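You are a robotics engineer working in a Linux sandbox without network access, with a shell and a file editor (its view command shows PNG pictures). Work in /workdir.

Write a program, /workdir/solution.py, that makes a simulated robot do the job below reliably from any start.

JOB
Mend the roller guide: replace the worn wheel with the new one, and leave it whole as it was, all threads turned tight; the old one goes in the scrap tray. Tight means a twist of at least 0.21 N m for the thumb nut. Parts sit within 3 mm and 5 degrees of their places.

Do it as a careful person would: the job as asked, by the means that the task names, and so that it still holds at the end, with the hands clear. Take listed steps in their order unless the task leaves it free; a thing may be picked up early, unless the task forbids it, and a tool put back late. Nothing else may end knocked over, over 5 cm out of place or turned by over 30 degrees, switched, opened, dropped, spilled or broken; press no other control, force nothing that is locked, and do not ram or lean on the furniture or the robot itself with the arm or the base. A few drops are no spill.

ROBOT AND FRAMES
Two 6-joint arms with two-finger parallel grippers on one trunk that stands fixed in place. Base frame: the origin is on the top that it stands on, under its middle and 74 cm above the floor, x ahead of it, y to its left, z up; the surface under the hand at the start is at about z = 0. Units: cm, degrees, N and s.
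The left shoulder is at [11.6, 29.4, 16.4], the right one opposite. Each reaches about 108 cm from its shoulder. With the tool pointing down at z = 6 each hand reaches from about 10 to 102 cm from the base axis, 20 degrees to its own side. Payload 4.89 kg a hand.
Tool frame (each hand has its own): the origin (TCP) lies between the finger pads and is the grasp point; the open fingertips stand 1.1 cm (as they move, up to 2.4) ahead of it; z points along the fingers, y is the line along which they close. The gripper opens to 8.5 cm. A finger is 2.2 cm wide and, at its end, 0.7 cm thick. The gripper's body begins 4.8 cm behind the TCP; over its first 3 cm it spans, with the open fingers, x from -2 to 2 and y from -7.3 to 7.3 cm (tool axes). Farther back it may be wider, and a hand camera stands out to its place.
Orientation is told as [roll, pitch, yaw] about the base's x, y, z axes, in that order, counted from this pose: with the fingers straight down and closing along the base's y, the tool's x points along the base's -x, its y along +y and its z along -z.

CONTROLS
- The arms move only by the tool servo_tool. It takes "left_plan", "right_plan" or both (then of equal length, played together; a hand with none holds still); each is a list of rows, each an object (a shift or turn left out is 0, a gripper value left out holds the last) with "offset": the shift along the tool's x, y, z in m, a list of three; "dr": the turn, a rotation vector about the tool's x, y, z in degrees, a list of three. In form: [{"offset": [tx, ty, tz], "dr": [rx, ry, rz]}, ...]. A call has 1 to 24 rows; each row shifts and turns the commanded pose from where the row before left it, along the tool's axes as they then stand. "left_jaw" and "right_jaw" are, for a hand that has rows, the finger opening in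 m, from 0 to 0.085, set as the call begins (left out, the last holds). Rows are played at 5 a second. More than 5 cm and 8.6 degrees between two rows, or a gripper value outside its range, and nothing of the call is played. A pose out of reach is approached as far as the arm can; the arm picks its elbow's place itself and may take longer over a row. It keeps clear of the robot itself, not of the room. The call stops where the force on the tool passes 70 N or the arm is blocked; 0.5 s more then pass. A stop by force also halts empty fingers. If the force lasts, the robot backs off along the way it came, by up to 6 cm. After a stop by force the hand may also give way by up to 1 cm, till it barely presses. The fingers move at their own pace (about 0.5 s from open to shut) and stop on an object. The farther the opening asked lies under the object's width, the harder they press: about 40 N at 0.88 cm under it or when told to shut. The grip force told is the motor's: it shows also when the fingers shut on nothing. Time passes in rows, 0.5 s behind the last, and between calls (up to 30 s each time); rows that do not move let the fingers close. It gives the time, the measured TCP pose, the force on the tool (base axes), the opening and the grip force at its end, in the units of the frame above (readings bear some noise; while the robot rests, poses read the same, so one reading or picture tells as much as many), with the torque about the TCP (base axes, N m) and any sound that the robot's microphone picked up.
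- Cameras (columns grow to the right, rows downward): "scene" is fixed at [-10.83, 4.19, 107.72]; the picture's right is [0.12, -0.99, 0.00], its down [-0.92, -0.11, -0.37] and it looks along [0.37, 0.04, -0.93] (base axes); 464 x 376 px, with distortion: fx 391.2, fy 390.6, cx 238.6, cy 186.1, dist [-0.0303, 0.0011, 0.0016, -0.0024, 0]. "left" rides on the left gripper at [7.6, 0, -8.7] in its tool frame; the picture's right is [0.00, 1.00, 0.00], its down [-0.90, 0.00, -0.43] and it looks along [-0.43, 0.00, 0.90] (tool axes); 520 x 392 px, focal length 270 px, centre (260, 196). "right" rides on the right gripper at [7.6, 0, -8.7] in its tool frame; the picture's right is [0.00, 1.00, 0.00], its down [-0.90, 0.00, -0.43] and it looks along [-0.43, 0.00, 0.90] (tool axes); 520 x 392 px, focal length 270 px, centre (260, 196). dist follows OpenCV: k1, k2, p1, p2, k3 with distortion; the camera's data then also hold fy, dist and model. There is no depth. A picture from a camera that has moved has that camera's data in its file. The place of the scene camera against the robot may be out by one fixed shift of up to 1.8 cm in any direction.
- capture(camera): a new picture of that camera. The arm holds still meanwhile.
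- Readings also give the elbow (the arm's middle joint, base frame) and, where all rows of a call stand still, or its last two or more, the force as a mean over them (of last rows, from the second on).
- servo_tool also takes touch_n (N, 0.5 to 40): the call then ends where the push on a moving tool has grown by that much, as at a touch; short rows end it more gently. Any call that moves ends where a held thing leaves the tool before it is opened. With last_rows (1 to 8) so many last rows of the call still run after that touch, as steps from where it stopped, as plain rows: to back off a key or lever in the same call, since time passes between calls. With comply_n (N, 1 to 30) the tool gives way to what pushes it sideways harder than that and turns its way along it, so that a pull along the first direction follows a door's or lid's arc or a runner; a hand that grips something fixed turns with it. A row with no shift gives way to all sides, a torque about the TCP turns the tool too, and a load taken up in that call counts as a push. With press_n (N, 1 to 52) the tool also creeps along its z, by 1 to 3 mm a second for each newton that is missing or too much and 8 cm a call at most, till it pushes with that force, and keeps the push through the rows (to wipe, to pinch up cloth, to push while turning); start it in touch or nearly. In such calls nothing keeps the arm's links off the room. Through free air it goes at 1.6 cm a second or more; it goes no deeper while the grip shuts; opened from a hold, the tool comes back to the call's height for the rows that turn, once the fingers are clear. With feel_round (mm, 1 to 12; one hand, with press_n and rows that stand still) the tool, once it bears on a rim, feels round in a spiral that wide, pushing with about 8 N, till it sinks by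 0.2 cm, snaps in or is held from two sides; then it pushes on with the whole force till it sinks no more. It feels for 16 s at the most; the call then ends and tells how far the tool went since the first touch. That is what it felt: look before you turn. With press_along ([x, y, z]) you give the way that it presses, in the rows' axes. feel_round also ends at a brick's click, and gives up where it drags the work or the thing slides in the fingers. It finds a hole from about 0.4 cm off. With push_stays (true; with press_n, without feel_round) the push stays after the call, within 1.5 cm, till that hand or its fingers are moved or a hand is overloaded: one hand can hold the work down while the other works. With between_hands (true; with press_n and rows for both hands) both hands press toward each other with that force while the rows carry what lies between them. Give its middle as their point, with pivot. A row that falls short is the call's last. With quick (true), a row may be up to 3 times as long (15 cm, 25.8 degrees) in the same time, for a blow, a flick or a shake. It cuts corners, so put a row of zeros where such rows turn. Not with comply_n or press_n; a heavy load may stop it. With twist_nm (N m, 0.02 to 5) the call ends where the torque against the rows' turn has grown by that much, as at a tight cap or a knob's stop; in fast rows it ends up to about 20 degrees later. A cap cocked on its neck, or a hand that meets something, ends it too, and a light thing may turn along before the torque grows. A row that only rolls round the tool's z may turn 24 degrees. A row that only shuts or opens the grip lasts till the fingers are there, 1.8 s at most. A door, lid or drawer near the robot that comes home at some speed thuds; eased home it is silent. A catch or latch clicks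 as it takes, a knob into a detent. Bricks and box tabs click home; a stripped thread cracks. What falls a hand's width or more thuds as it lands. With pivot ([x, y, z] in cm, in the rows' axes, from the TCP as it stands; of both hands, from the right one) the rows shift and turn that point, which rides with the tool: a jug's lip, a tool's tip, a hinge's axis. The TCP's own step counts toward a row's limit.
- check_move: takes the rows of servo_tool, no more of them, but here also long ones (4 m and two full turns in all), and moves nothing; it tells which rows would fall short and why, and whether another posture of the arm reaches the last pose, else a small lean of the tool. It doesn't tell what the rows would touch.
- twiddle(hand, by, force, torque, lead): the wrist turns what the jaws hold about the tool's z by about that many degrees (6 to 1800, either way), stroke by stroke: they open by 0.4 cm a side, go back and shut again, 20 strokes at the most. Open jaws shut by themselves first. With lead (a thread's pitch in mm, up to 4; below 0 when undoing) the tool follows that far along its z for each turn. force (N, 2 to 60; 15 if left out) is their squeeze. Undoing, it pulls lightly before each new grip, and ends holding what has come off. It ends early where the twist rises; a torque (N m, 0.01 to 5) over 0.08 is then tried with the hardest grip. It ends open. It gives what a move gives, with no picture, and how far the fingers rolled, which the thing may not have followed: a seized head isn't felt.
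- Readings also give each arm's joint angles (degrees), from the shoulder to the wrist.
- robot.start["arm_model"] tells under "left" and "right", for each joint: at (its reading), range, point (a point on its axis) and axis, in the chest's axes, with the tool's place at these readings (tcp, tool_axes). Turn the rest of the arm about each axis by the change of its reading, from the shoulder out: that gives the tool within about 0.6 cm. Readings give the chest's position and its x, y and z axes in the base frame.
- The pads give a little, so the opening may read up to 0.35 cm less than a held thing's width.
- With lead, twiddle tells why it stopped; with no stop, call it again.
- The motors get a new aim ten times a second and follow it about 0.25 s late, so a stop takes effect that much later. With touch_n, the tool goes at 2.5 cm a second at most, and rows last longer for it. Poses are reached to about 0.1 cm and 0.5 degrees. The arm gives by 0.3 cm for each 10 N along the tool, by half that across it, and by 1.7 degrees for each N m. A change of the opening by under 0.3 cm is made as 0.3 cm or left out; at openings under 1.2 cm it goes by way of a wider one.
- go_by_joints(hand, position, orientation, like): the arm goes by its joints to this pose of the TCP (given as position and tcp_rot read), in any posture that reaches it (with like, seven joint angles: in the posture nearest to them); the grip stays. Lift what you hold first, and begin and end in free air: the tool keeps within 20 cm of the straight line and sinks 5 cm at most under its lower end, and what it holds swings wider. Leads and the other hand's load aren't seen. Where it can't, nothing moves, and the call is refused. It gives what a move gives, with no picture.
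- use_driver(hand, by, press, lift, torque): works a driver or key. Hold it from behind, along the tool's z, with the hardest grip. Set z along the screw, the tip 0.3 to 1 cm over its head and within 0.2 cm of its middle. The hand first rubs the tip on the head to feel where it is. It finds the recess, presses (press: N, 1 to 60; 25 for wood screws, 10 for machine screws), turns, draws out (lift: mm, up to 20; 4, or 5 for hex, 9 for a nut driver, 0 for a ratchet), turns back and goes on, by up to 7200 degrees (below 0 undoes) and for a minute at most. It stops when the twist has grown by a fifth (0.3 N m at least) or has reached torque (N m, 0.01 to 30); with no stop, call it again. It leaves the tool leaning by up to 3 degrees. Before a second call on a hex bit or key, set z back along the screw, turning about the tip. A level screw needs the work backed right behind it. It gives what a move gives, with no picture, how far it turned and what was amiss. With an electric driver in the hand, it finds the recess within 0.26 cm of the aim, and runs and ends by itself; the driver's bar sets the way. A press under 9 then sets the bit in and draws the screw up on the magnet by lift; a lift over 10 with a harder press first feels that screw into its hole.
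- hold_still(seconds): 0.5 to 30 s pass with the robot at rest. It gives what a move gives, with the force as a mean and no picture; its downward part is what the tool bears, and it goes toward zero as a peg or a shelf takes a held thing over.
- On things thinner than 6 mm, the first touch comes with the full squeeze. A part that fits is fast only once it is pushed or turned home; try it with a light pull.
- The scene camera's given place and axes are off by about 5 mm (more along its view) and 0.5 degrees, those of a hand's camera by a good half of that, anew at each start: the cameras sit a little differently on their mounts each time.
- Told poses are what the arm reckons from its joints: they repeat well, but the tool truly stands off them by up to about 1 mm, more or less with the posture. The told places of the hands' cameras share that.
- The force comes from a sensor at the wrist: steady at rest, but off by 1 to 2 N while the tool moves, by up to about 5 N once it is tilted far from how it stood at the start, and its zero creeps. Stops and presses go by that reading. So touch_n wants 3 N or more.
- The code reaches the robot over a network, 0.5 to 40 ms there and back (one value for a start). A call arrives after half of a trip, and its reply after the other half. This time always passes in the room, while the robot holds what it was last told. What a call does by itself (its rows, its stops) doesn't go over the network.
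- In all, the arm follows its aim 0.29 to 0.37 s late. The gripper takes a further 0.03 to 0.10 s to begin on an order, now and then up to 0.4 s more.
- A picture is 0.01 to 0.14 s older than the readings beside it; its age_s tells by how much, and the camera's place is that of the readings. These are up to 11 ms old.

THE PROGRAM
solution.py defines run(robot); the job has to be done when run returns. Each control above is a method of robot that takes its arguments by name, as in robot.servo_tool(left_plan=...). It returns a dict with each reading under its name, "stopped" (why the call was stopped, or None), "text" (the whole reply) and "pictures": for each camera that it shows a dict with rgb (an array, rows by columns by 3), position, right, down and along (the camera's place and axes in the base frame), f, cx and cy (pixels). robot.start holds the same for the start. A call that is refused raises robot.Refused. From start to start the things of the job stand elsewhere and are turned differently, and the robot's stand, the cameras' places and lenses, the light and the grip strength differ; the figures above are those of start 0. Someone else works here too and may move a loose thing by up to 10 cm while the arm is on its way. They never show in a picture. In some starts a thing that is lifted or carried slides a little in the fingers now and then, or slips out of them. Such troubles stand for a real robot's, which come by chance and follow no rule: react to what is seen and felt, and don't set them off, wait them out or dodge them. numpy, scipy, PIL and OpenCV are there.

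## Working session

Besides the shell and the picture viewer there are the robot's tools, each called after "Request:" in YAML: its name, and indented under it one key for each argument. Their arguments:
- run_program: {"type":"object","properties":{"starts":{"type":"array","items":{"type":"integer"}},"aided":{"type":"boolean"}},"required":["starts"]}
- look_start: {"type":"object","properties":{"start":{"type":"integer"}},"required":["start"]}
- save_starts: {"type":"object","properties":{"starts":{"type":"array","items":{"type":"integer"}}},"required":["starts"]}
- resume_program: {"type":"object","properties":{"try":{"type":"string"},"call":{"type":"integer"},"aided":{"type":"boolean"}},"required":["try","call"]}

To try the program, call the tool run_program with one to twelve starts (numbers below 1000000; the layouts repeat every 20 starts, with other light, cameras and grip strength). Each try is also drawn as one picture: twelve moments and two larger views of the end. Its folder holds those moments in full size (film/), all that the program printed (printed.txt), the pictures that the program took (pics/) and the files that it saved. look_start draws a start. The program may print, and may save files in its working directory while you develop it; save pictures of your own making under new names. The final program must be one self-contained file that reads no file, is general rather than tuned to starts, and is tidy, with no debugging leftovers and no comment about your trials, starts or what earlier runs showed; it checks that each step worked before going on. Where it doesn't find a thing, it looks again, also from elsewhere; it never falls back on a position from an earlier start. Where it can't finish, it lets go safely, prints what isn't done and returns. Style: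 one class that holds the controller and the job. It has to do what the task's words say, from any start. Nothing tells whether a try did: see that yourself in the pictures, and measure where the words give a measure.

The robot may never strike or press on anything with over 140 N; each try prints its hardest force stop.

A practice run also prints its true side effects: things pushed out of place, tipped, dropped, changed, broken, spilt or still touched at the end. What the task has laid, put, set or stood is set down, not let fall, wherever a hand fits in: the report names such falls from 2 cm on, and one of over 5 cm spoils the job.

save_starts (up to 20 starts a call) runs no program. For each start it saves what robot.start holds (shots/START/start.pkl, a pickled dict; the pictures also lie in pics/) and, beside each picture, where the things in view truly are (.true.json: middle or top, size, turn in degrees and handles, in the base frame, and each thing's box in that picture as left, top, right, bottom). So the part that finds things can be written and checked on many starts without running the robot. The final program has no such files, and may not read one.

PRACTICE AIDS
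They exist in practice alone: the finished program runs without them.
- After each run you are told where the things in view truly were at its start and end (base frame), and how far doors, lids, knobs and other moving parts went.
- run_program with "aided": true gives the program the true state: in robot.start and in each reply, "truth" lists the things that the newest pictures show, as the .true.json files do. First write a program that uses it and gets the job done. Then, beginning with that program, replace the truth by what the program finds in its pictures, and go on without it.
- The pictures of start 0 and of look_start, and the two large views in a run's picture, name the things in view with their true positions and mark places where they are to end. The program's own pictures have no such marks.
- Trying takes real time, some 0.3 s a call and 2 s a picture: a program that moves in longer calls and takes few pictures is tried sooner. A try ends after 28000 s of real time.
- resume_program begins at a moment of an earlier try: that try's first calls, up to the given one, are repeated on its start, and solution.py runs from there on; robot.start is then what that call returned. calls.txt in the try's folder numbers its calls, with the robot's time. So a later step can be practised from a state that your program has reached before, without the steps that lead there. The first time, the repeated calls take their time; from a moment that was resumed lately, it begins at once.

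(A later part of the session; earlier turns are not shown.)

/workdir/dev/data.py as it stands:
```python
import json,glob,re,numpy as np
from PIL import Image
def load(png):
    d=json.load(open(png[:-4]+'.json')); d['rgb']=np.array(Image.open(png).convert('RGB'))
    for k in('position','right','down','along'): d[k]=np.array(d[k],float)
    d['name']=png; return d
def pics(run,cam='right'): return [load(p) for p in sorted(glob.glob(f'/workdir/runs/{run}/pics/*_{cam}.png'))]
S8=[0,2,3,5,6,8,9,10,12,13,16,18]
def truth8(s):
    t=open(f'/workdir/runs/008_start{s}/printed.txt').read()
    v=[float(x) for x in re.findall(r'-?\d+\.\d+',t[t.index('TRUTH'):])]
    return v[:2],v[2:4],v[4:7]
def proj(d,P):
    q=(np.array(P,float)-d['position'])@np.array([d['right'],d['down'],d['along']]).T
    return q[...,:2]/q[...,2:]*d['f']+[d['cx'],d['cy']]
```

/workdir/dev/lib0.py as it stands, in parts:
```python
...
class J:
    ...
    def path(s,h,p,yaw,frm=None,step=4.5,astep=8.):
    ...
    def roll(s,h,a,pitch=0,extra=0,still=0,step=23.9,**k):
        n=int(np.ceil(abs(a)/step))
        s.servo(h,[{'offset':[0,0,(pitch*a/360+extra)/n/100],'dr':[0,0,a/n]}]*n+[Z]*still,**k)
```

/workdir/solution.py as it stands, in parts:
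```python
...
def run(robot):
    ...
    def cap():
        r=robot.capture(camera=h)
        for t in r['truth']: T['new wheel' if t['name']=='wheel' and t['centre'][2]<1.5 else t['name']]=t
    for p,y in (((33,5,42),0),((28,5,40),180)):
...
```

View /workdir/dev/m.png

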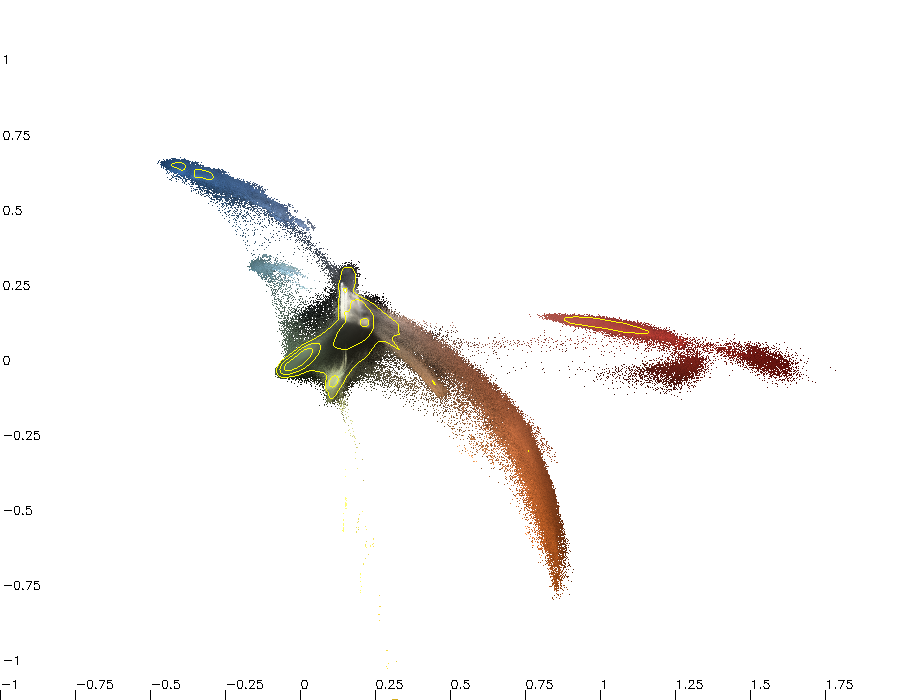

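```bash
cd /workdir; cat > dev/vis.py <<'E'
import numpy as np, cv2
from types import SimpleNamespace
from scipy.optimize import least_squares
from scipy.spatial.transform import Rotation
def ramp(v,a,b): return np.clip((v-a)/(b-a),0,1)
def mkview(pic):
    rgb=pic['rgb'].astype(np.float32)
    soft=cv2.GaussianBlur(rgb,(0,0),0.9)+6
    log=np.log(soft); a=log[...,0]-log[...,1]; b=log[...,2]-log[...,1]
    green=(a+b<-0.22)&(abs(a-b)<0.4)&(soft[...,1]>45)
    a=a-np.median(a[green]); b=b-np.median(b[green]); unit=np.median(soft[green],axis=0)
    v=(soft/unit*[0.85,1,0.8]).max(axis=2)
    m={}
    m['table']=ramp(a+b,0.24,0.14)*ramp(abs(a-b),0.19,0.13)*ramp(v,0.25,0.35)*ramp(v,1.9,1.6)
    m['pale']=ramp(a+b,0.16,0.28)*ramp(abs(a-b),0.36,0.24)*ramp(v,0.3,0.45)
    m['blue']=ramp(b-a,0.25,0.42)*ramp(b,0.3,0.42)
    warm=ramp(a-b,0.3,0.5)*ramp(a,0.25,0.4); tray=ramp(b+0.4*a,0.2,0.32)*ramp(a,0.5,0.7)
    m['red']=warm*tray
    m['orange']=warm*(1-tray)*ramp(v,0.6,0.8)
    m['brown']=warm*(1-tray)*ramp(v,0.8,0.6)
    m['dark']=ramp(v,0.5,0.35)
    return SimpleNamespace(rgb=cv2.GaussianBlur(rgb,(0,0),0.7),m=m,v=v,eye=np.array(pic['position'],float),axes=np.array([pic['right'],pic['down'],pic['along']],float),f=pic['f'],c=np.array([pic['cx'],pic['cy']],float),name=pic.get('name'))
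def camera(view,mount):
    axes=Rotation.from_rotvec(mount[3:6],degrees=True).as_matrix().T@view.axes
    return view.eye+mount[:3]@view.axes,axes
def project(view,mount,P):
    eye,axes=camera(view,mount); q=(P-eye)@axes.T
    return view.c+view.f*q[...,:2]/np.maximum(q[...,2:],0.5)
def sample(img,px):
    px=px.astype(np.float32)
    return cv2.remap(img,px[...,0],px[...,1],cv2.INTER_LINEAR,borderMode=cv2.BORDER_CONSTANT,borderValue=0)
def cls(view,name):
    return 1-view.m[name[4:]] if name.startswith('not ') else view.m[name]
def edges(view,mount,P,T,inner,outer,reach):
    p=project(view,mount,P); t=project(view,mount,P+0.01*T)-p
    n=np.stack([-t[:,1],t[:,0]],1)/np.linalg.norm(t,axis=1,keepdims=True)
    s=np.arange(-reach-3,reach+3.1,0.5)
    px=p[:,None]+s[:,None]*n[:,None]
    inside=((px>1)&(px<np.array(view.rgb.shape[1::-1])-2)).all(axis=(1,2))
    g=np.linalg.norm(np.gradient(sample(view.rgb,px),axis=1),axis=2)*2
    fit=sample(cls(view,inner).astype(np.float32),px)[:,:-12]*sample(cls(view,outer).astype(np.float32),px)[:,12:]
    k=np.argmax(fit*np.sqrt(g[:,6:-6]),axis=1); r=np.arange(len(P))
    ok=inside&(fit[r,k]>0.4)&(g[r,k+6]>3)
    w=g[r[:,None],k[:,None]+6+np.arange(-3,4)]; w=(w-w.min(axis=1,keepdims=True))**2+1e-6
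    d=s[k+6]+w@np.arange(-1.5,1.6,0.5)/w.sum(1)
    return p+d[:,None]*n,n,ok
def ring(c,R,n=48):
    a=np.linspace(0,2*np.pi,n,endpoint=False); u=np.stack([np.cos(a),np.sin(a),0*a],1)
    return np.array(c)+R*u,np.stack([-u[:,1],u[:,0],0*a],1),u
def drum(eye,top,R,h,n=48):
    P,T,u=ring(top,R,n); near=np.einsum('ij,ij->i',eye-P,u)>0
    P[near,2]-=h
    return P,T
def rect(L,W,z,step=0.5):
    cs=np.array([[L,-W,0],[L,W,0],[-L,W,0],[-L,-W,0]])/2; P=[];T=[]
    for a,b in zip(cs,np.roll(cs,-1,0)):
        l=np.linalg.norm(b-a); t=np.arange(0.4,l-0.39,step if l>8 else step/2)[:,None]; P.append(a+t*(b-a)/l); T.append(0*t+(b-a)/l)
    return np.concatenate(P)+[0,0,z],np.concatenate(T)
def draw(view,items,sc=3,box=None):
    im=cv2.resize(np.clip(view.rgb,0,255).astype(np.uint8),None,fx=sc,fy=sc,interpolation=cv2.INTER_CUBIC)
    for px,col in items:
        for p in px: cv2.circle(im,tuple(int(v) for v in np.round(((p+0.5)*sc-0.5)*16)),20,col,-1,cv2.LINE_AA,4)
    return im if box is None else im[box[1]*sc:box[3]*sc,box[0]*sc:box[2]*sc]
E
cat > dev/t1.py <<'E'
import sys; sys.path.insert(0,'/workdir/dev')
from data import *; from vis import *
np.set_printoptions(precision=3,suppress=True,linewidth=200)
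def zr(a): return Rotation.from_euler('z',a,degrees=True).as_matrix()
def shapes(g,S,eye0):
    R=zr(g[2]); c=np.array([g[0],g[1],0]); out=[]
    P,T=rect(S[0],S[1],S[2]); out.append((P@R.T+c,T@R.T,'pale','table','plate'))
    P,T=rect(S[3],S[4],9.4); out.append((P@R.T+c,T@R.T,'pale','table','bar'))
    out.append((P@R.T+c,T@R.T,'pale','orange','bar2'))
    for k in(-1,1):
        P,T=drum(eye0,c+R@[k*13.2,0,11.8],S[5],S[6]); out.append((P,T,'blue','not blue','nut'))
    return out
S0=np.array([31,6.4,1.2,30,2.8,1.52,1.4])
res=[]
for s in S8:
    V=[mkview(d) for d in pics(f'008_start{s}')[3:9]]; g,_,_=truth8(s)
    x=np.r_[np.zeros(6),g,90.,S0]; x0=x.copy()
    sig=np.r_[[.4]*3,[.5]*3,5,5,5,.003,.2,.4,.2,.2,.1,.5]
    for reach in(8,4,2,2):
        obs=[[edges(v,x[:6],P,T,i,o,reach) for P,T,i,o,_ in shapes(x[6:9],x[9:],v.eye)] for v in V]
        def parts(x): return [[((project(v,x[:6],sh[0])-q)*n).sum(1)[ok] for sh,(q,n,ok) in zip(shapes(x[6:9],x[9:],v.eye),ob)] for v,ob in zip(V,obs)]
        def f(x): return np.concatenate([r for pv in parts(x) for r in pv]+[(x-x0)/sig*.3])
        x=least_squares(f,x,loss='cauchy',f_scale=reach/6,x_scale=sig).x
    pr=parts(x); r=f(x)
    print(s,x[:6],x[6:9]-x0[6:9],x[9:],'med %.2f'%np.median(abs(r)),len(r))
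    res.append(x)
    if s==int(sys.argv[1]):
        ims=[]
        for v,ob in zip(V,obs):
            it=[]
            for sh,(q,n,ok) in zip(shapes(x[6:9],x[9:],v.eye),ob): it+=[(project(v,x[:6],sh[0])[ok],(255,255,0)),(q[ok],(255,0,255))]
            ims.append(draw(v,it,2)[:620])
        Image.fromarray(np.vstack([np.hstack(ims[:2]),np.hstack(ims[4:6])])).save('/workdir/dev/m.png')
print(np.mean(res,0),np.std(res,0))
E
time python dev/t1.py 9
```

```text
Traceback (most recent call last):
  File "/workdir/dev/t1.py", line 23, in <module>
    x=least_squares(f,x,loss='cauchy',f_scale=reach/6,x_scale=sig).x
      ~~~~~~~~~~~~~^^^^^^^^^^^^^^^^^^^^^^^^^^^^^^^^^^^^^^^^^^^^^^^
  File "/workdir/dev/t1.py", line 22, in f
    def f(x): return np.concatenate([r for pv in parts(x) for r in pv]+[(x-x0)/sig*.3])
                                                 ~~~~~^^^
  File "/workdir/dev/t1.py", line 21, in parts
    def parts(x): return [[((project(v,x[:6],sh[0])-q)*n).sum(1)[ok] for sh,(q,n,ok) in zip(shapes(x[6:9],x[9:],v.eye),ob)] for v,ob in zip(V,obs)]
                             ~~~~~~~~~~~~~~~~~~~~~~^~
ValueError: operands could not be broadcast together with shapes (172,2) (168,2) 

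real	0m1.325s
user	0m1.140s
sys	0m0.219s
```

View /workdir/dev/m.png

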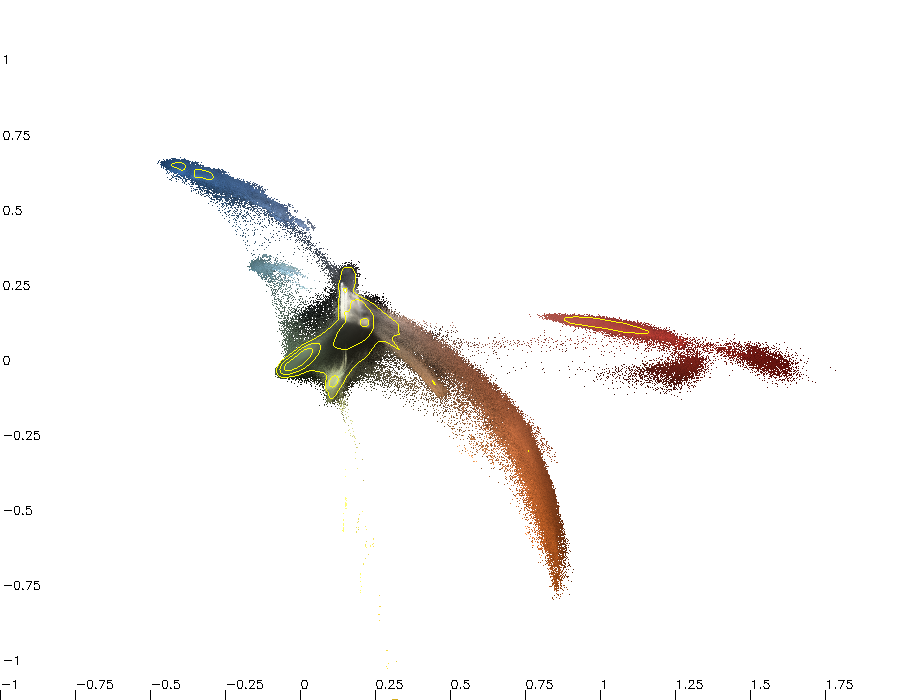

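```bash
cd /workdir; python - <<'E'
s=open('dev/vis.py').read()
s=s.replace("t=np.arange(0.4,l-0.39,step if l>8 else step/2)[:,None]","t=np.linspace(0.4,l-0.4,60 if l>8 else 14)[:,None]")
open('dev/vis.py','w').write(s)
E
time python dev/t1.py 9
```

```text
0 [ 0.059 -0.095  0.206 -0.063  0.192  0.233] [-0.055  0.012  0.038] [31.001  6.42   1.338 30.18   2.864  1.517  1.306] med 0.23 1176Traceback (most recent call last):
  File "/workdir/dev/t1.py", line 23, in <module>
    x=least_squares(f,x,loss='cauchy',f_scale=reach/6,x_scale=sig).x
      ~~~~~~~~~~~~~^^^^^^^^^^^^^^^^^^^^^^^^^^^^^^^^^^^^^^^^^^^^^^^
    return func(*args, **kwargs)
    result = trf(vector_fun.fun, vector_fun.jac, x0, f0, J0, lb, ub, ftol, xtol,
                 gtol, max_nfev, x_scale, loss_function, tr_solver,
                 tr_options.copy(), verbose, callback=callback_wrapped)
    return trf_no_bounds(
        fun, jac, x0, f0, J0, ftol, xtol, gtol, max_nfev, x_scale,
        loss_function, tr_solver, tr_options, verbose, callback=callback)
    f_new = fun(x_new)
    self._update_fun()
    ~~~~~~~~~~~~~~~~^^
    self.f = self.fun_wrapped(xp_copy(self.x))
             ~~~~~~~~~~~~~~~~^^^^^^^^^^^^^^^^^
    return np.atleast_1d(self.fun(x))
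                         ~~~~~~~~^^^
    return self.f(x, *self.args, **self.kwargs)
           ~~~~~~^^^^^^^^^^^^^^^^^^^^^^^^^^^^^^
  File "/workdir/dev/t1.py", line 22, in f
    def f(x): return np.concatenate([r for pv in parts(x) for r in pv]+[(x-x0)/sig*.3])
                                                 ~~~~~^^^
  File "/workdir/dev/t1.py", line 21, in parts
    def parts(x): return [[((project(v,x[:6],sh[0])-q)*n).sum(1)[ok] for sh,(q,n,ok) in zip(shapes(x[6:9],x[9:],v.eye),ob)] for v,ob in zip(V,obs)]
                             ~~~~~~~~~~~~~~~~~~~~~~^~
ValueError: operands could not be broadcast together with shapes (240,2) (148,2) 

real	0m2.737s
user	0m4.013s
sys	0m0.213s
```

```bash
cd /workdir; cat >> dev/vis.py <<'E'
def solve(f,x,x0,sig,scale,its=4):
    for _ in range(its):
        r=f(x); Jm=np.stack([(f(x+1e-3*e)-r)/1e-3 for e in np.diag(sig)],1)
        for _ in range(4):
            w=1/(1+((r if _==0 else r+Jm@d)/scale)**2)
            d=-np.linalg.solve(Jm.T*w@Jm+np.eye(len(x)),Jm.T@(w*r)+(x-x0)/sig)
        x=x+d*sig
    return x
E
sed -i 's/x=least_squares(f,x,.*/x=solve(f,x,x0,sig,reach\/5,2)/; s/+\[(x-x0)\/sig\*.3\])/)/' dev/t1.py; time python dev/t1.py 9 2>&1 | tail -15
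```

```text
0 [ 0.059 -0.089  0.208 -0.049  0.192  0.233] [-0.055  0.011  0.037] [31.     6.421  1.335 30.141  2.863  1.516  1.309] med 0.24 1163
2 [-0.235  0.168 -0.4   -0.27   0.046  0.137] [-0.085 -0.086 -0.025] [31.     6.316  1.329 30.086  2.831  1.51   1.329] med 0.23 1149
3 [ 0.087 -0.14  -0.252 -0.439  0.19   0.084] [ 0.022  0.039 -0.049] [31.     6.333  1.352 30.153  2.86   1.507  1.323] med 0.22 1138
5 [ 0.359 -0.143 -0.138 -0.098 -0.141 -0.152] [ 0.058  0.029 -0.   ] [31.     6.356  1.358 30.157  2.865  1.511  1.301] med 0.22 1155
6 [ 0.017  0.371 -0.132 -0.14   0.076 -0.05 ] [-0.044 -0.015  0.048] [31.     6.357  1.357 30.033  2.85   1.515  1.303] med 0.23 1133
8 [ 0.252 -0.255  0.128 -0.097  0.082  0.08 ] [-0.024  0.118 -0.054] [31.     6.36   1.349 30.151  2.844  1.505  1.317] med 0.21 1169
9 [ 0.121  0.037 -0.626  0.092 -0.016  0.364] [-0.055  0.001  0.097] [31.     6.394  1.342 30.083  2.862  1.509  1.316] med 0.25 1167
10 [-0.093  0.06  -0.116  0.185  0.128  0.443] [-0.004  0.077 -0.1  ] [31.     6.391  1.368 30.134  2.874  1.503  1.328] med 0.23 1155
12 [ 0.055  0.246  0.585 -0.125  0.275  0.09 ] [0.004 0.089 0.056] [31.     6.336  1.351 30.094  2.835  1.523  1.283] med 0.21 1141
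13 [ 0.05   0.169 -0.429  0.099  0.128 -0.196] [ 0.087  0.051 -0.02 ] [31.     6.336  1.328 30.127  2.838  1.506  1.343] med 0.20 1164
16 [ 0.369 -0.29  -0.605 -0.018  0.073 -0.419] [ 0.058 -0.073  0.063] [31.     6.378  1.352 30.075  2.86   1.513  1.303] med 0.20 1172
18 [-0.132  0.251 -0.53  -0.029  0.189  0.191] [ 0.003 -0.025 -0.138] [31.     6.371  1.33  30.136  2.863  1.512  1.31 ] med 0.24 1150
[ 0.076  0.032 -0.192 -0.074  0.102  0.067 27.747  5.435 89.993 31.     6.363  1.346 30.114  2.854  1.511  1.314] [0.176 0.206 0.348 0.161 0.105 0.232 3.594 4.794 0.068 0.    0.029 0.012 0.037 0.013 0.005 0.015]
real	0m9.168s
user	0m8.879s
sys	0m0.268s
```

View /workdir/dev/m.png

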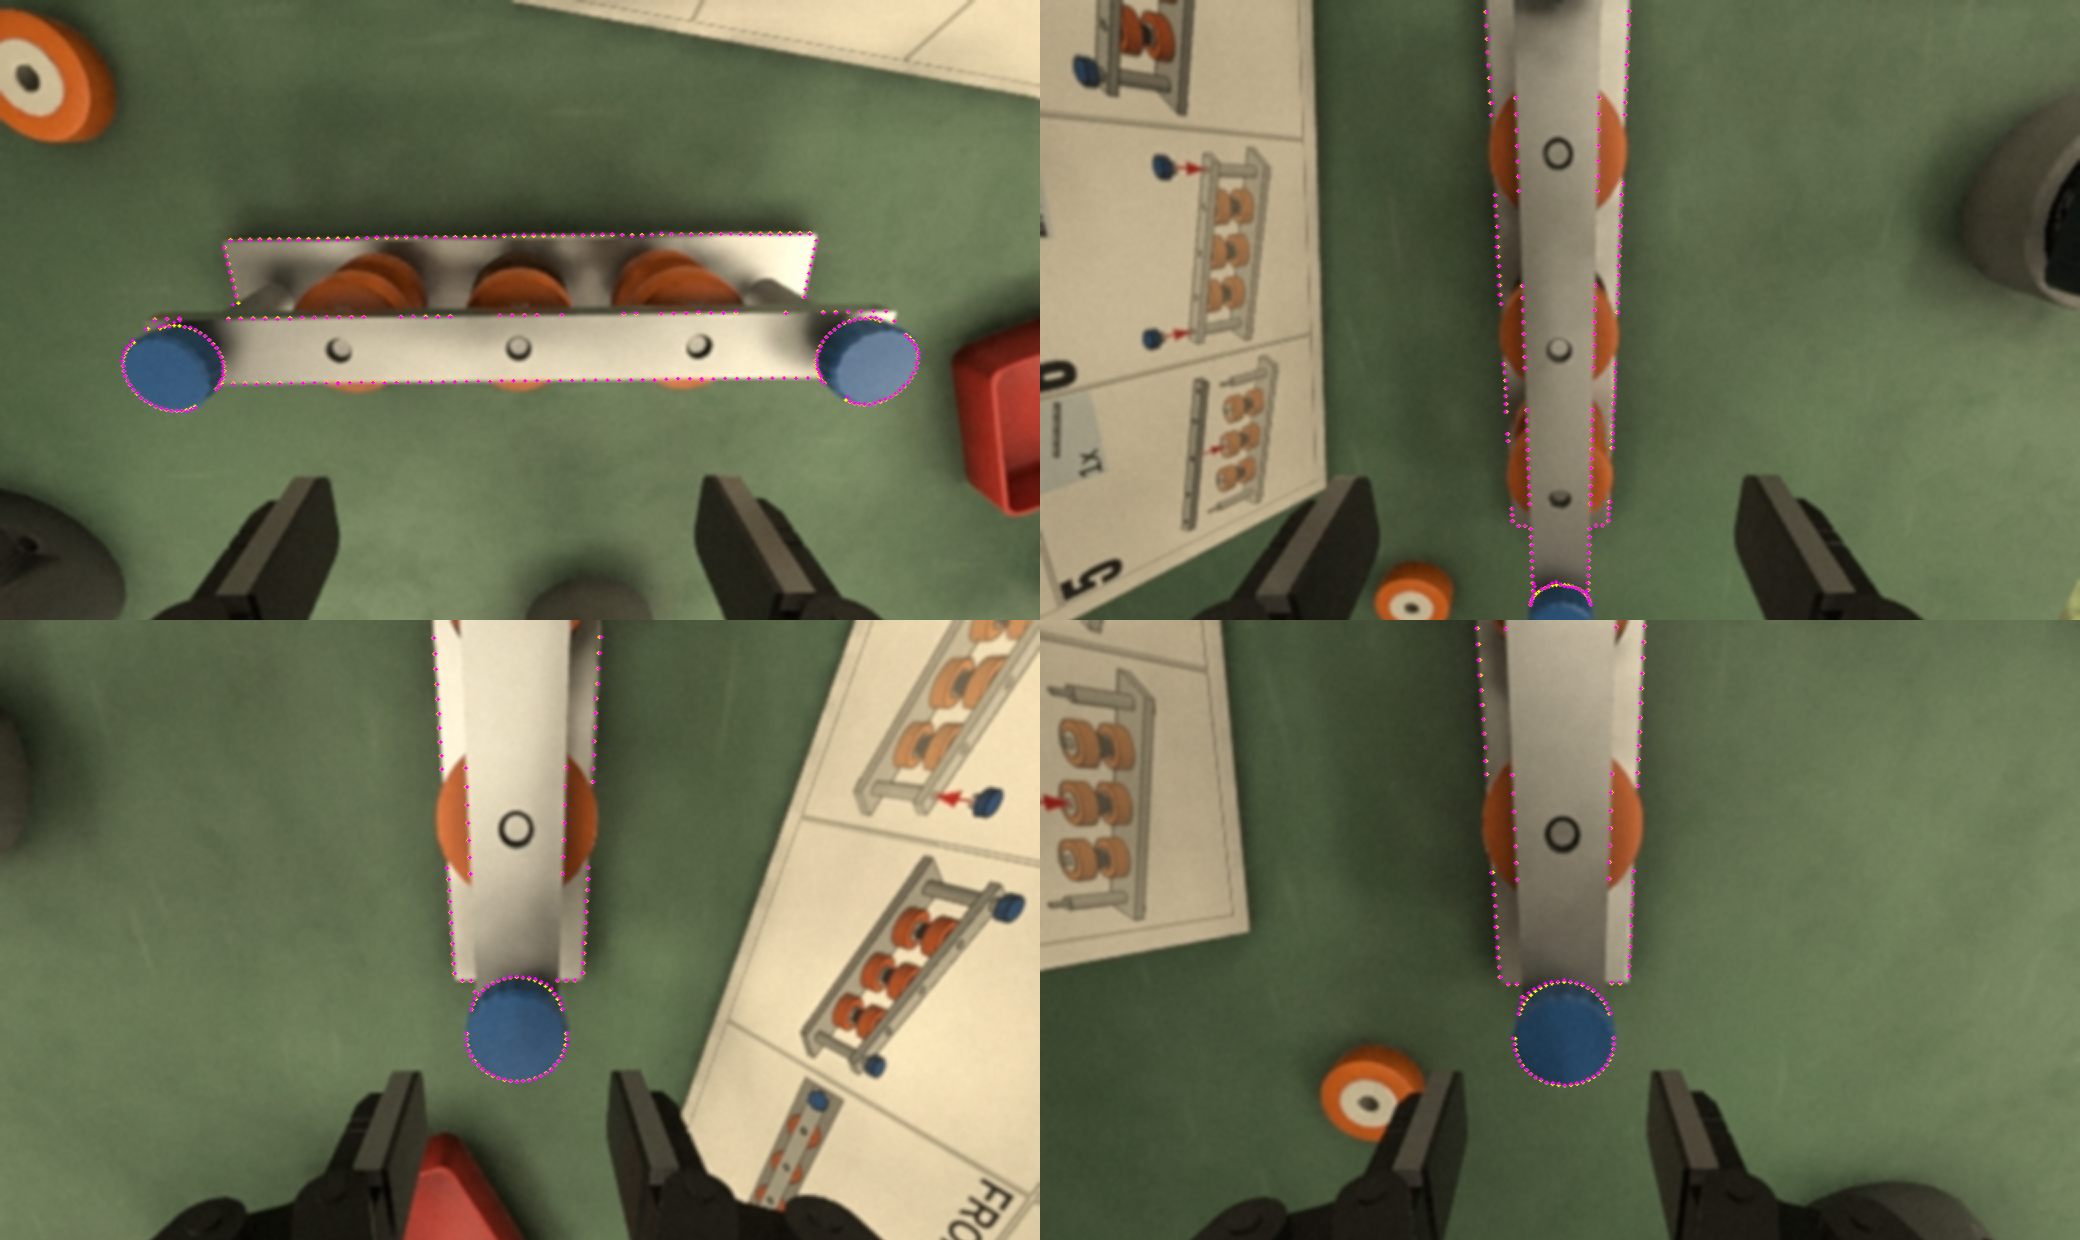

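```bash
cd /workdir; cat runs/00[567]_start7/printed.txt | grep -o "STOP.*\|\['.*" | sed 's/[0-9.]\+/N/g' | sort | uniq -c | sort -rn | cut -c1-330 | head -14; tail -12 runs/007_start7/printed.txt | cut -c1-200
cat > dev/t2.py <<'E'
import sys; sys.path.insert(0,'/workdir/dev')
from data import *; from vis import *
np.set_printoptions(precision=3,suppress=True,linewidth=200)
def zr(a): return Rotation.from_euler('z',a,degrees=True).as_matrix()
def shapes(g,S,eye0,only=False):
    R=zr(g[2]); c=np.array([g[0],g[1],0]); out=[]
    P,T=rect(S[0],S[1],S[2]); out.append((P@R.T+c,T@R.T,'pale','table','plate'))
    if only: return out
    P,T=rect(S[3],S[4],9.4); out.append((P@R.T+c,T@R.T,'pale','table','bar'))
    out.append((P@R.T+c,T@R.T,'pale','orange','bar2'))
    for k in(-1,1):
        P,T=drum(eye0,c+R@[k*13.2,0,11.8],S[5],S[6]); out.append((P,T,'blue','not blue','nut'))
    return out
def fit(V,x,sig,only=False):
    x0=x.copy()
    for reach in(8,4,2,2):
        obs=[[edges(v,x[:6],P,T,i,o,reach) for P,T,i,o,_ in shapes(x[6:9],x[9:],v.eye,only)] for v in V]
        f=lambda x: np.concatenate([((project(v,x[:6],sh[0])-q)*n).sum(1)[ok] for v,ob in zip(V,obs) for sh,(q,n,ok) in zip(shapes(x[6:9],x[9:],v.eye,only),ob)])
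        x=solve(f,x,x0,sig,reach/5,2)
    return x
if __name__=='__main__':
  res=[];D=[];M=[]
  for s in S8:
    V=[mkview(d) for d in pics(f'008_start{s}')[3:9]]; g,_,_=truth8(s)
    x=fit(V,np.r_[np.zeros(6),g,90.,31,6.4,1.4,30.06,2.85,1.51,1.3],np.r_[[.4]*3,[.5]*3,5,5,5,.2,.2,1e-5,.2,.2,.1,.5]); res.append(x)
  S=np.mean(res,0)[9:]; print(S,np.std(res,0)[9:],np.mean(res,0)[:6])
  for s in S8:
    V=[mkview(d) for d in pics(f'008_start{s}')[3:9]]; g,_,_=truth8(s)
    x=fit(V,np.r_[np.zeros(6),g,90.,S],np.r_[[.4]*3,[.5]*3,5,5,5,[1e-5]*7])
    x4=fit(V[:4],np.r_[np.zeros(6),g,90.,S],np.r_[[.4]*3,[.5]*3,5,5,5,[1e-5]*7]); M.append((x4-x)[:9])
    D.append([fit([v],x,np.r_[[1e-5]*6,1,1,2,[1e-5]*7],True)[6:9]-x[6:9] for v in V])
  print('4 views vs 6',np.mean(M,0),np.std(M,0)); print(np.mean(D,0),'\n',np.std(D,0))
E
python dev/t2.py
```

```text
     13 STOP 
      2 STOP ['the right tool went since the first touch: [-N, N, -N]', 'stopped in row N (right hand): it sank and bears again, or is held from two sides; the commanded pose is now the measured one']
      2 STOP ['stopped in row N (right hand): the torque grew by the amount asked; the commanded pose is now the measured one']
      1 ['the right tool went since the first touch: [N, N, -N]']
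      1 ['the right tool went since the first touch: [-N, -N, -N]']
      1 STOP ['the right tool went since the first touch: [N, -N, -N]', 'stopped in row N (right hand): it sank and bears again, or is held from two sides; the commanded pose is now the measured one']
677.8  [31.76, -8.17, 13.39] [0.7, -0.4, -70.4] F [-0.8, 1.4, 0.6] T [-0.15, -0.15, -0.18] w 3.08 26.5 STOP ['stopped in row 2 (right hand): the torque grew by the amount asked; the commanded pose is 
678.8 hold [31.76, -8.17, 13.39] [0.7, -0.4, -69.5] F [0.01, 0.97, 0.7] T [-0.1, 0.03, 0.0] w 3.08 27.1  
    thumb nut [14.9, -13.0, 1.2] -41.0 0
    thumb nut [31.8, -8.1, 10.7] -81.0 0
680.3  [31.76, -8.17, 13.39] [0.9, -0.5, -72.0] F [-0.27, 0.01, 0.79] T [-0.01, -0.14, 0.25] w 3.08 27.0  
681.8  [31.76, -8.17, 13.39] [0.9, -0.5, -75.0] F [-0.38, -0.23, 1.14] T [-0.05, -0.11, 0.31] w 3.08 26.5  
683.3  [31.75, -8.17, 13.39] [0.9, -0.5, -77.8] F [-0.58, 0.69, 1.31] T [-0.16, -0.13, 0.39] w 3.08 26.6  
684.8  [31.75, -8.17, 13.39] [1.0, -0.6, -80.9] F [-0.39, 0.48, 1.07] T [-0.24, -0.03, 0.35] w 3.08 27.0  
686.2  [31.75, -8.17, 13.39] [1.0, -0.3, -83.7] F [0.13, -0.16, 0.65] T [-0.06, -0.04, 0.43] w 3.08 26.6  
    thumb nut [14.9, -13.0, 1.2] -41.0 0
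    thumb nut [31.8, -8.1, 10.7] -94.0 0
    guide base [31.6, 5.1, 5.1] -89.0 0
[30.963  6.356  1.4   30.151  2.855  1.514  1.303] [0.016 0.031 0.    0.023 0.013 0.006 0.017] [ 0.077  0.022 -0.197 -0.107  0.1    0.066]
4 views vs 6 [ 0.005 -0.032 -0.002 -0.068 -0.004 -0.039 -0.002  0.002  0.04 ] [0.028 0.013 0.002 0.026 0.085 0.174 0.002 0.004 0.193]
[[-0.011 -0.011  0.002]
 [ 0.003 -0.008  0.075]
 [-0.018 -0.001  0.047]
 [-0.003 -0.038 -0.031]
 [ 0.022  0.019 -0.076]
 [ 0.028 -0.042  0.071]] 
 [[0.021 0.013 0.092]
 [0.015 0.036 0.061]
 [0.008 0.01  0.046]
 [0.012 0.04  0.024]
 [0.016 0.025 0.044]
 [0.011 0.016 0.08 ]]
```

```bash
cd /workdir; ls runs/005_start7/film | head -20; python - <<'E'
from PIL import Image
import glob
f=sorted(glob.glob('/workdir/runs/005_start7/film/*'))
ims=[Image.open(f[i]).convert('RGB') for i in (2,8)]
print(ims[0].size)
W=sum(i.size[0] for i in ims); m=Image.new('RGB',(W,ims[0].size[1])); x=0
for i in ims: m.paste(i,(x,0)); x+=i.size[0]
m.save('/workdir/dev/m.png')
E
```

```text
00_0s.png
01_22s.png
02_50s.png
03_68s.png
04_87s.png
05_105s.png
06_136s.png
07_163s.png
08_197s.png
09_234s.png
10_293s.png
11_338s.png
(640, 400)
```

View /workdir/dev/m.png

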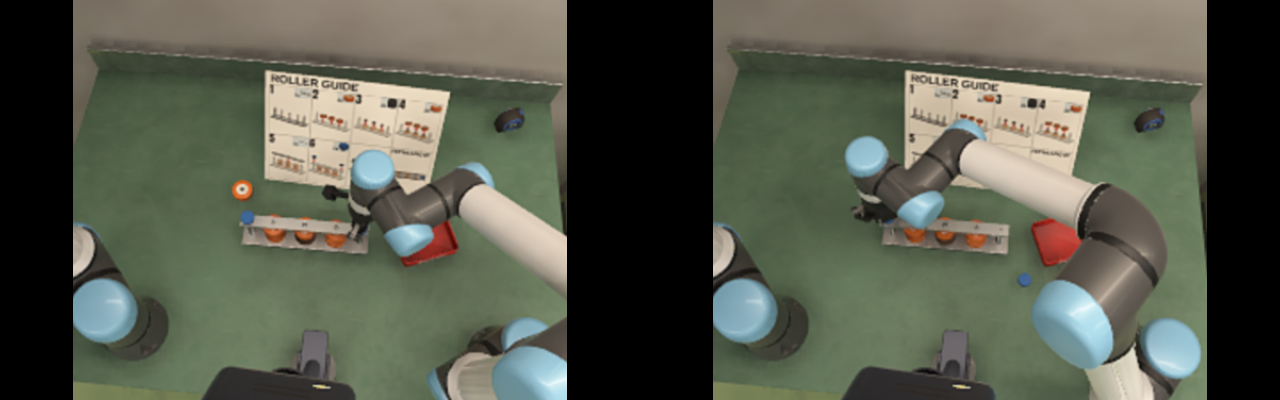

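```bash
cd /workdir; cat > dev/core.py <<'E'
"""Mend the roller guide: swap its worn wheel for the new one and build it up again.

Lengths are in cm, angles in degrees, forces in N and torques in N m.
"""
from types import SimpleNamespace

import cv2
import numpy as np
from scipy.spatial.transform import Rotation

# Each kind of thing: size, colour, height of the TCP over its underside in a grasp, opening for it.
KINDS = {
    'guide': ((31.0, 6.4, 11.8), 'assembly', None, None),
    'tray': ((14.0, 11.0, 3.5), 'red', None, None),
    'bar': ((30.0, 2.8, 1.2), 'pale', 2.6, 5.0),
    'nut': ((3.1, 3.1, 2.4), 'blue', 3.1, 4.6),
    'wheel': ((5.2, 5.2, 2.2), 'orange', 2.87, 7.0),
    'worn wheel': ((5.2, 5.2, 2.2), 'brown', 2.87, 6.8),
    'spacer': ((2.2, 2.2, 1.8), 'black', 2.92, 4.0),
}
PINS, STUDS = (-7.4, 0.0, 7.4), (-13.2, 13.2)      # along the guide, from its middle
PLATE_TOP, PIN_TOP, STUD_TOP, TRAY_FLOOR = 1.4, 9.0, 10.2, 0.4
LOWER_SEAT, SPACER_SEAT, UPPER_SEAT, BAR_SEAT, NUT_SEAT = 1.9, 4.1, 5.9, 8.2, 9.4
PITCH = 0.125                                      # of the studs' thread
STROKE = 330.0                                     # one roll of the wrist
TIGHT = 0.32                                       # twist for the nuts; the job asks for 0.21
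HOVER = 18.0                                       # a TCP this high carries a part over the guide
TALL = 27.0                                        # height assumed for what stands about unnamed
REACH = (26.5, 83.0)                               # of a hand pointing down, from its arm's base
LOOKOUTS = ((33, 5, 0), (28, 5, 180), (30, -22, -90), (24, 24, 90), (42, -15, 90), (40, 18, 0))
MAP_CORNER, MAP_CELL, MAP_SHAPE = np.array([-20.0, -65.0]), 0.5, (200, 260)
UP = np.array([0.0, 0.0, 1.0])
DOWN = np.diag([-1.0, 1.0, -1.0])                  # the tool's axes at zero roll, pitch and yaw
STILL = {'offset': [0.0, 0.0, 0.0], 'dr': [0.0, 0.0, 0.0]}


class GuideMender:
    """The controller and the job. The right hand does the fitting; the left helps with reach."""

    Mishap = type('Mishap', (Exception,), {'__doc__': 'A step went wrong and can be tried again.'})

    def __init__(self, robot):
        self.robot = robot
        self.state = robot.start
        self.hand = 'right'
        self.held = None
        self.mount = {'left': np.zeros(6), 'right': np.zeros(6)}   # each camera's shift and turn
        self.bare = np.zeros(MAP_SHAPE, bool)                      # where bare table has been seen
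        self.tall = None                                           # distance to tall things
        self.guide = self.thing('guide', 'roller guide')
        self.tray = self.thing('tray', 'scrap tray')
        self.bar = self.thing('bar', 'tie bar', (0.0, BAR_SEAT))
        self.nuts = [self.thing('nut', f'thumb nut {i + 1}', (along, NUT_SEAT))
                     for i, along in enumerate(STUDS)]
        self.new = self.thing('wheel', 'new wheel')
        self.things = [self.guide, self.tray, self.bar, self.new] + self.nuts

    # ------------------------------------------------------------------ the job

    def run(self):
        todo = ['find the things, take the guide apart, swap the wheel and build it up again']
        try:
            worn, above = self.prepare()
            stack = self.nuts + [self.bar] + above
            steps = [(f'take off the {part.name}', self.set_aside, part) for part in stack]
            steps += [('put the worn wheel in the tray', self.scrap, worn)]
            steps += [(f'fit the {part.name}', self.fit, part) for part in [self.new] + stack[::-1]]
            todo = [text for text, _, _ in steps] + ['check the guide']
            for text, action, part in steps:
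                self.persist(action, part)
                print(f'Done: {todo.pop(0)}.')
            self.final_check()
            print('The guide is mended.')
        except (RuntimeError, self.Mishap, self.robot.Refused) as error:
            print(f'Stopped: {error}. Not done: {"; ".join(todo)}.')
        self.withdraw()

    def prepare(self):
        """Find everything and plan the parking; gives the worn wheel and the parts over it."""
        for self.hand in ('left', 'right'):
            self.go([*self.tool()[0][:2], 42.0], self.yaw())
        self.hand = 'left'
        self.use('right')
        views = self.survey()
        along, height = self.worn_seat(self.calibrate(views))
        self.new.seat = (along, height)
        worn = self.thing('worn wheel', 'worn wheel', (along, height))
        above = [self.thing(kind, name, (along, z)) for kind, name, z in (
            ('wheel', 'upper wheel', UPPER_SEAT), ('spacer', 'spacer', SPACER_SEAT)) if z > height]
        self.things += [worn] + above
        self.map_tall_things()
        for part in [self.bar] + above + self.nuts:
            self.choose_spot(part)
        return worn, above

    def persist(self, action, part):
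        """Do a step; after a mishap get back to a safe state and try it again."""
        for _ in range(7):
            try:
                return action(part)
            except self.Mishap as mishap:
                print(f'With the {part.name}: {mishap}.')
            try:
                self.back_off()
            except self.Mishap as mishap:
                print(f'While backing off: {mishap}.')
        raise RuntimeError(f'too many mishaps with the {part.name}')

    def set_aside(self, part):
        if part.mounted or not self.find(part):
            self.fetch(part, 'right')
            self.park()

    def scrap(self, worn):
        self.find(self.tray, must=True)
        for hand in ('right', 'left'):
            if self.in_reach(hand, self.tray.point):
                self.fetch(worn, hand)
                break
        else:
            raise RuntimeError('the tray is out of reach')
        self.put_in_tray()

    def fit(self, part):
        self.use('right')
        self.locate_guide()
        self.fetch(part, 'right')
        if part.kind == 'nut':
            self.screw_on()
        else:
            self.slide_on()
        if not self.sits_right(part, self.locate_guide()):
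            raise self.Mishap('it does not sit in its place')

    def final_check(self):
        view = self.locate_guide(aside=5.0)
        for part in [self.bar] + self.nuts:
            if not self.sits_right(part, view):
                raise RuntimeError(f'the {part.name} does not sit in its place')
        if self.tread_shades(view).min() < 0.6:
            raise RuntimeError('the guide does not show six good wheels')

    def back_off(self):
        """Get the hand clear and empty; what it holds is set down."""
        if self.held and self.held.mounted:
            self.release()
        if self.held is None:
            self.set_jaw(min(self.width() + 1.0, 8.5))
        self.rise()
        if self.held:
            self.park()

    def withdraw(self):
        try:
            self.back_off()
            self.go([*self.tool()[0][:2], max(self.tool()[0][2], 32.0)], self.yaw())
        except (RuntimeError, self.Mishap, self.robot.Refused) as error:
            print(f'The hand may not be clear: {error}.')

    # ------------------------------------------------------------------ taking and putting

    def fetch(self, part, hand):
        """Get a part into that hand, off the guide or off the table, if need be by the other hand."""
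        if not part.mounted and part.lost and not self.find(part):
            part.mounted = True                    # not on the table: it may have dropped onto its pin
        if part.mounted:
            self.use('right')
            self.locate_guide()
            self.use(hand)
            return self.unscrew(part) if part.kind == 'nut' else self.slide_off(part)
        if self.pick_up(part, hand):
            return
        if self.pick_up(part, 'left' if hand == 'right' else 'right'):
            self.park()
            if self.pick_up(part, hand):
                return
        raise RuntimeError(f'the {part.name} is out of reach')

    def pick_up(self, part, hand):
        """Take a part from the table after a close look; False if this hand cannot get at it."""
        for _ in range(4):
            yaw = self.grasp_yaw(part, hand, part.point)
            if yaw is None:
                return False
            aim = part.point + part.hold * UP
            self.go(aim + 7.0 * UP, yaw, part.opening)
            if not self.sight(self.look(), part):
                part.lost = True
                raise self.Mishap('it is no longer where it was')
            if np.linalg.norm(part.point + part.hold * UP - aim) < 2.0:
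                break
        if part.kind == 'bar':
            yaw = self.nearest(self.yaw_of(part.axes), 180, yaw)
        self.close_in(part, part.point, yaw, 3.0)
        self.rise(part.hold + 5.0)
        return True

    def slide_off(self, part):
        seat = self.on_guide(*part.seat)
        yaw = self.nearest(self.yaw_of(self.guide.axes), 180, self.heading(seat))
        part.point, part.axes = seat, self.guide.axes
        self.go([*seat[:2], HOVER - 2.0], yaw, part.opening)
        self.close_in(part, seat, yaw, max(3.0, 13.0 - seat[2] - part.hold))
        part.mounted = False
        if self.shift([(self.entry(part) + 0.8 - seat[2]) * UP], 0.5, touch_n=18):
            raise self.Mishap('it jams on the guide')
        self.rise()

    def close_in(self, part, point, yaw, above):
        """Come down on a part with care, grip it and note how it lies in the hand."""
        aim = point + part.hold * UP
        self.settle(aim + above * UP, self.turned(yaw) @ DOWN)
        zero = self.force()
        if self.lower(aim[2], touch=8):
            part.lost = not part.mounted
            raise self.Mishap('the fingers met something')
        self.grip(part)
        if part.mounted:
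            self.ease(zero)
        tcp, axes = self.tool()
        offset = axes.T @ (point - tcp) * [1.0, 0.0, 1.0]
        lie = self.nearest(yaw, 180, self.yaw_of(part.axes)) - yaw if part.kind == 'bar' else 0.0
        part.grasp = (offset, DOWN @ self.turned(lie))

    def grip(self, part, squeeze=0.7):
        self.held = None
        self.set_jaw(part.size[1] - squeeze)
        if abs(self.width() - part.size[1] + 0.05) > 0.3:
            part.mounted, part.lost = False, True
            raise self.Mishap('the fingers did not get it')
        self.held = part

    def release(self):
        part, self.held = self.held, None
        self.set_jaw(part.opening)
        if self.width() < part.opening - 0.4:
            self.set_jaw(part.opening)

    def park(self):
        """Set the held part down on its spot, or on another one if that is no longer free."""
        part = self.held
        for _ in range(4):
            if part.spot is None:
                self.choose_spot(part)
            point, yaw = part.spot
            yaw = self.nearest(yaw, 360, self.heading(point))
            if self.can_reach(point + part.hold * UP, yaw):
                self.go(point + 15.0 * UP, yaw)
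                if self.spot_is_free(self.look(), part):
                    return self.set_down(0.0)
            self.note_taken(part)
        raise RuntimeError(f'there is no free place for the {part.name}')

    def put_in_tray(self):
        worn = self.held
        for _ in range(3):
            aim = self.tray.point + TRAY_FLOOR * UP
            yaw = self.grasp_yaw(worn, self.hand, aim)
            if yaw is None:
                raise RuntimeError('the tray is out of reach')
            self.go(aim + 24.0 * UP, yaw)
            if not self.sight(self.look(), self.tray):
                raise self.Mishap('the tray is no longer where it was')
            if np.linalg.norm((self.tray.point - aim)[:2]) < 1.5:
                break
        self.go(self.tray.point + 9.0 * UP, yaw)
        self.set_down(TRAY_FLOOR)

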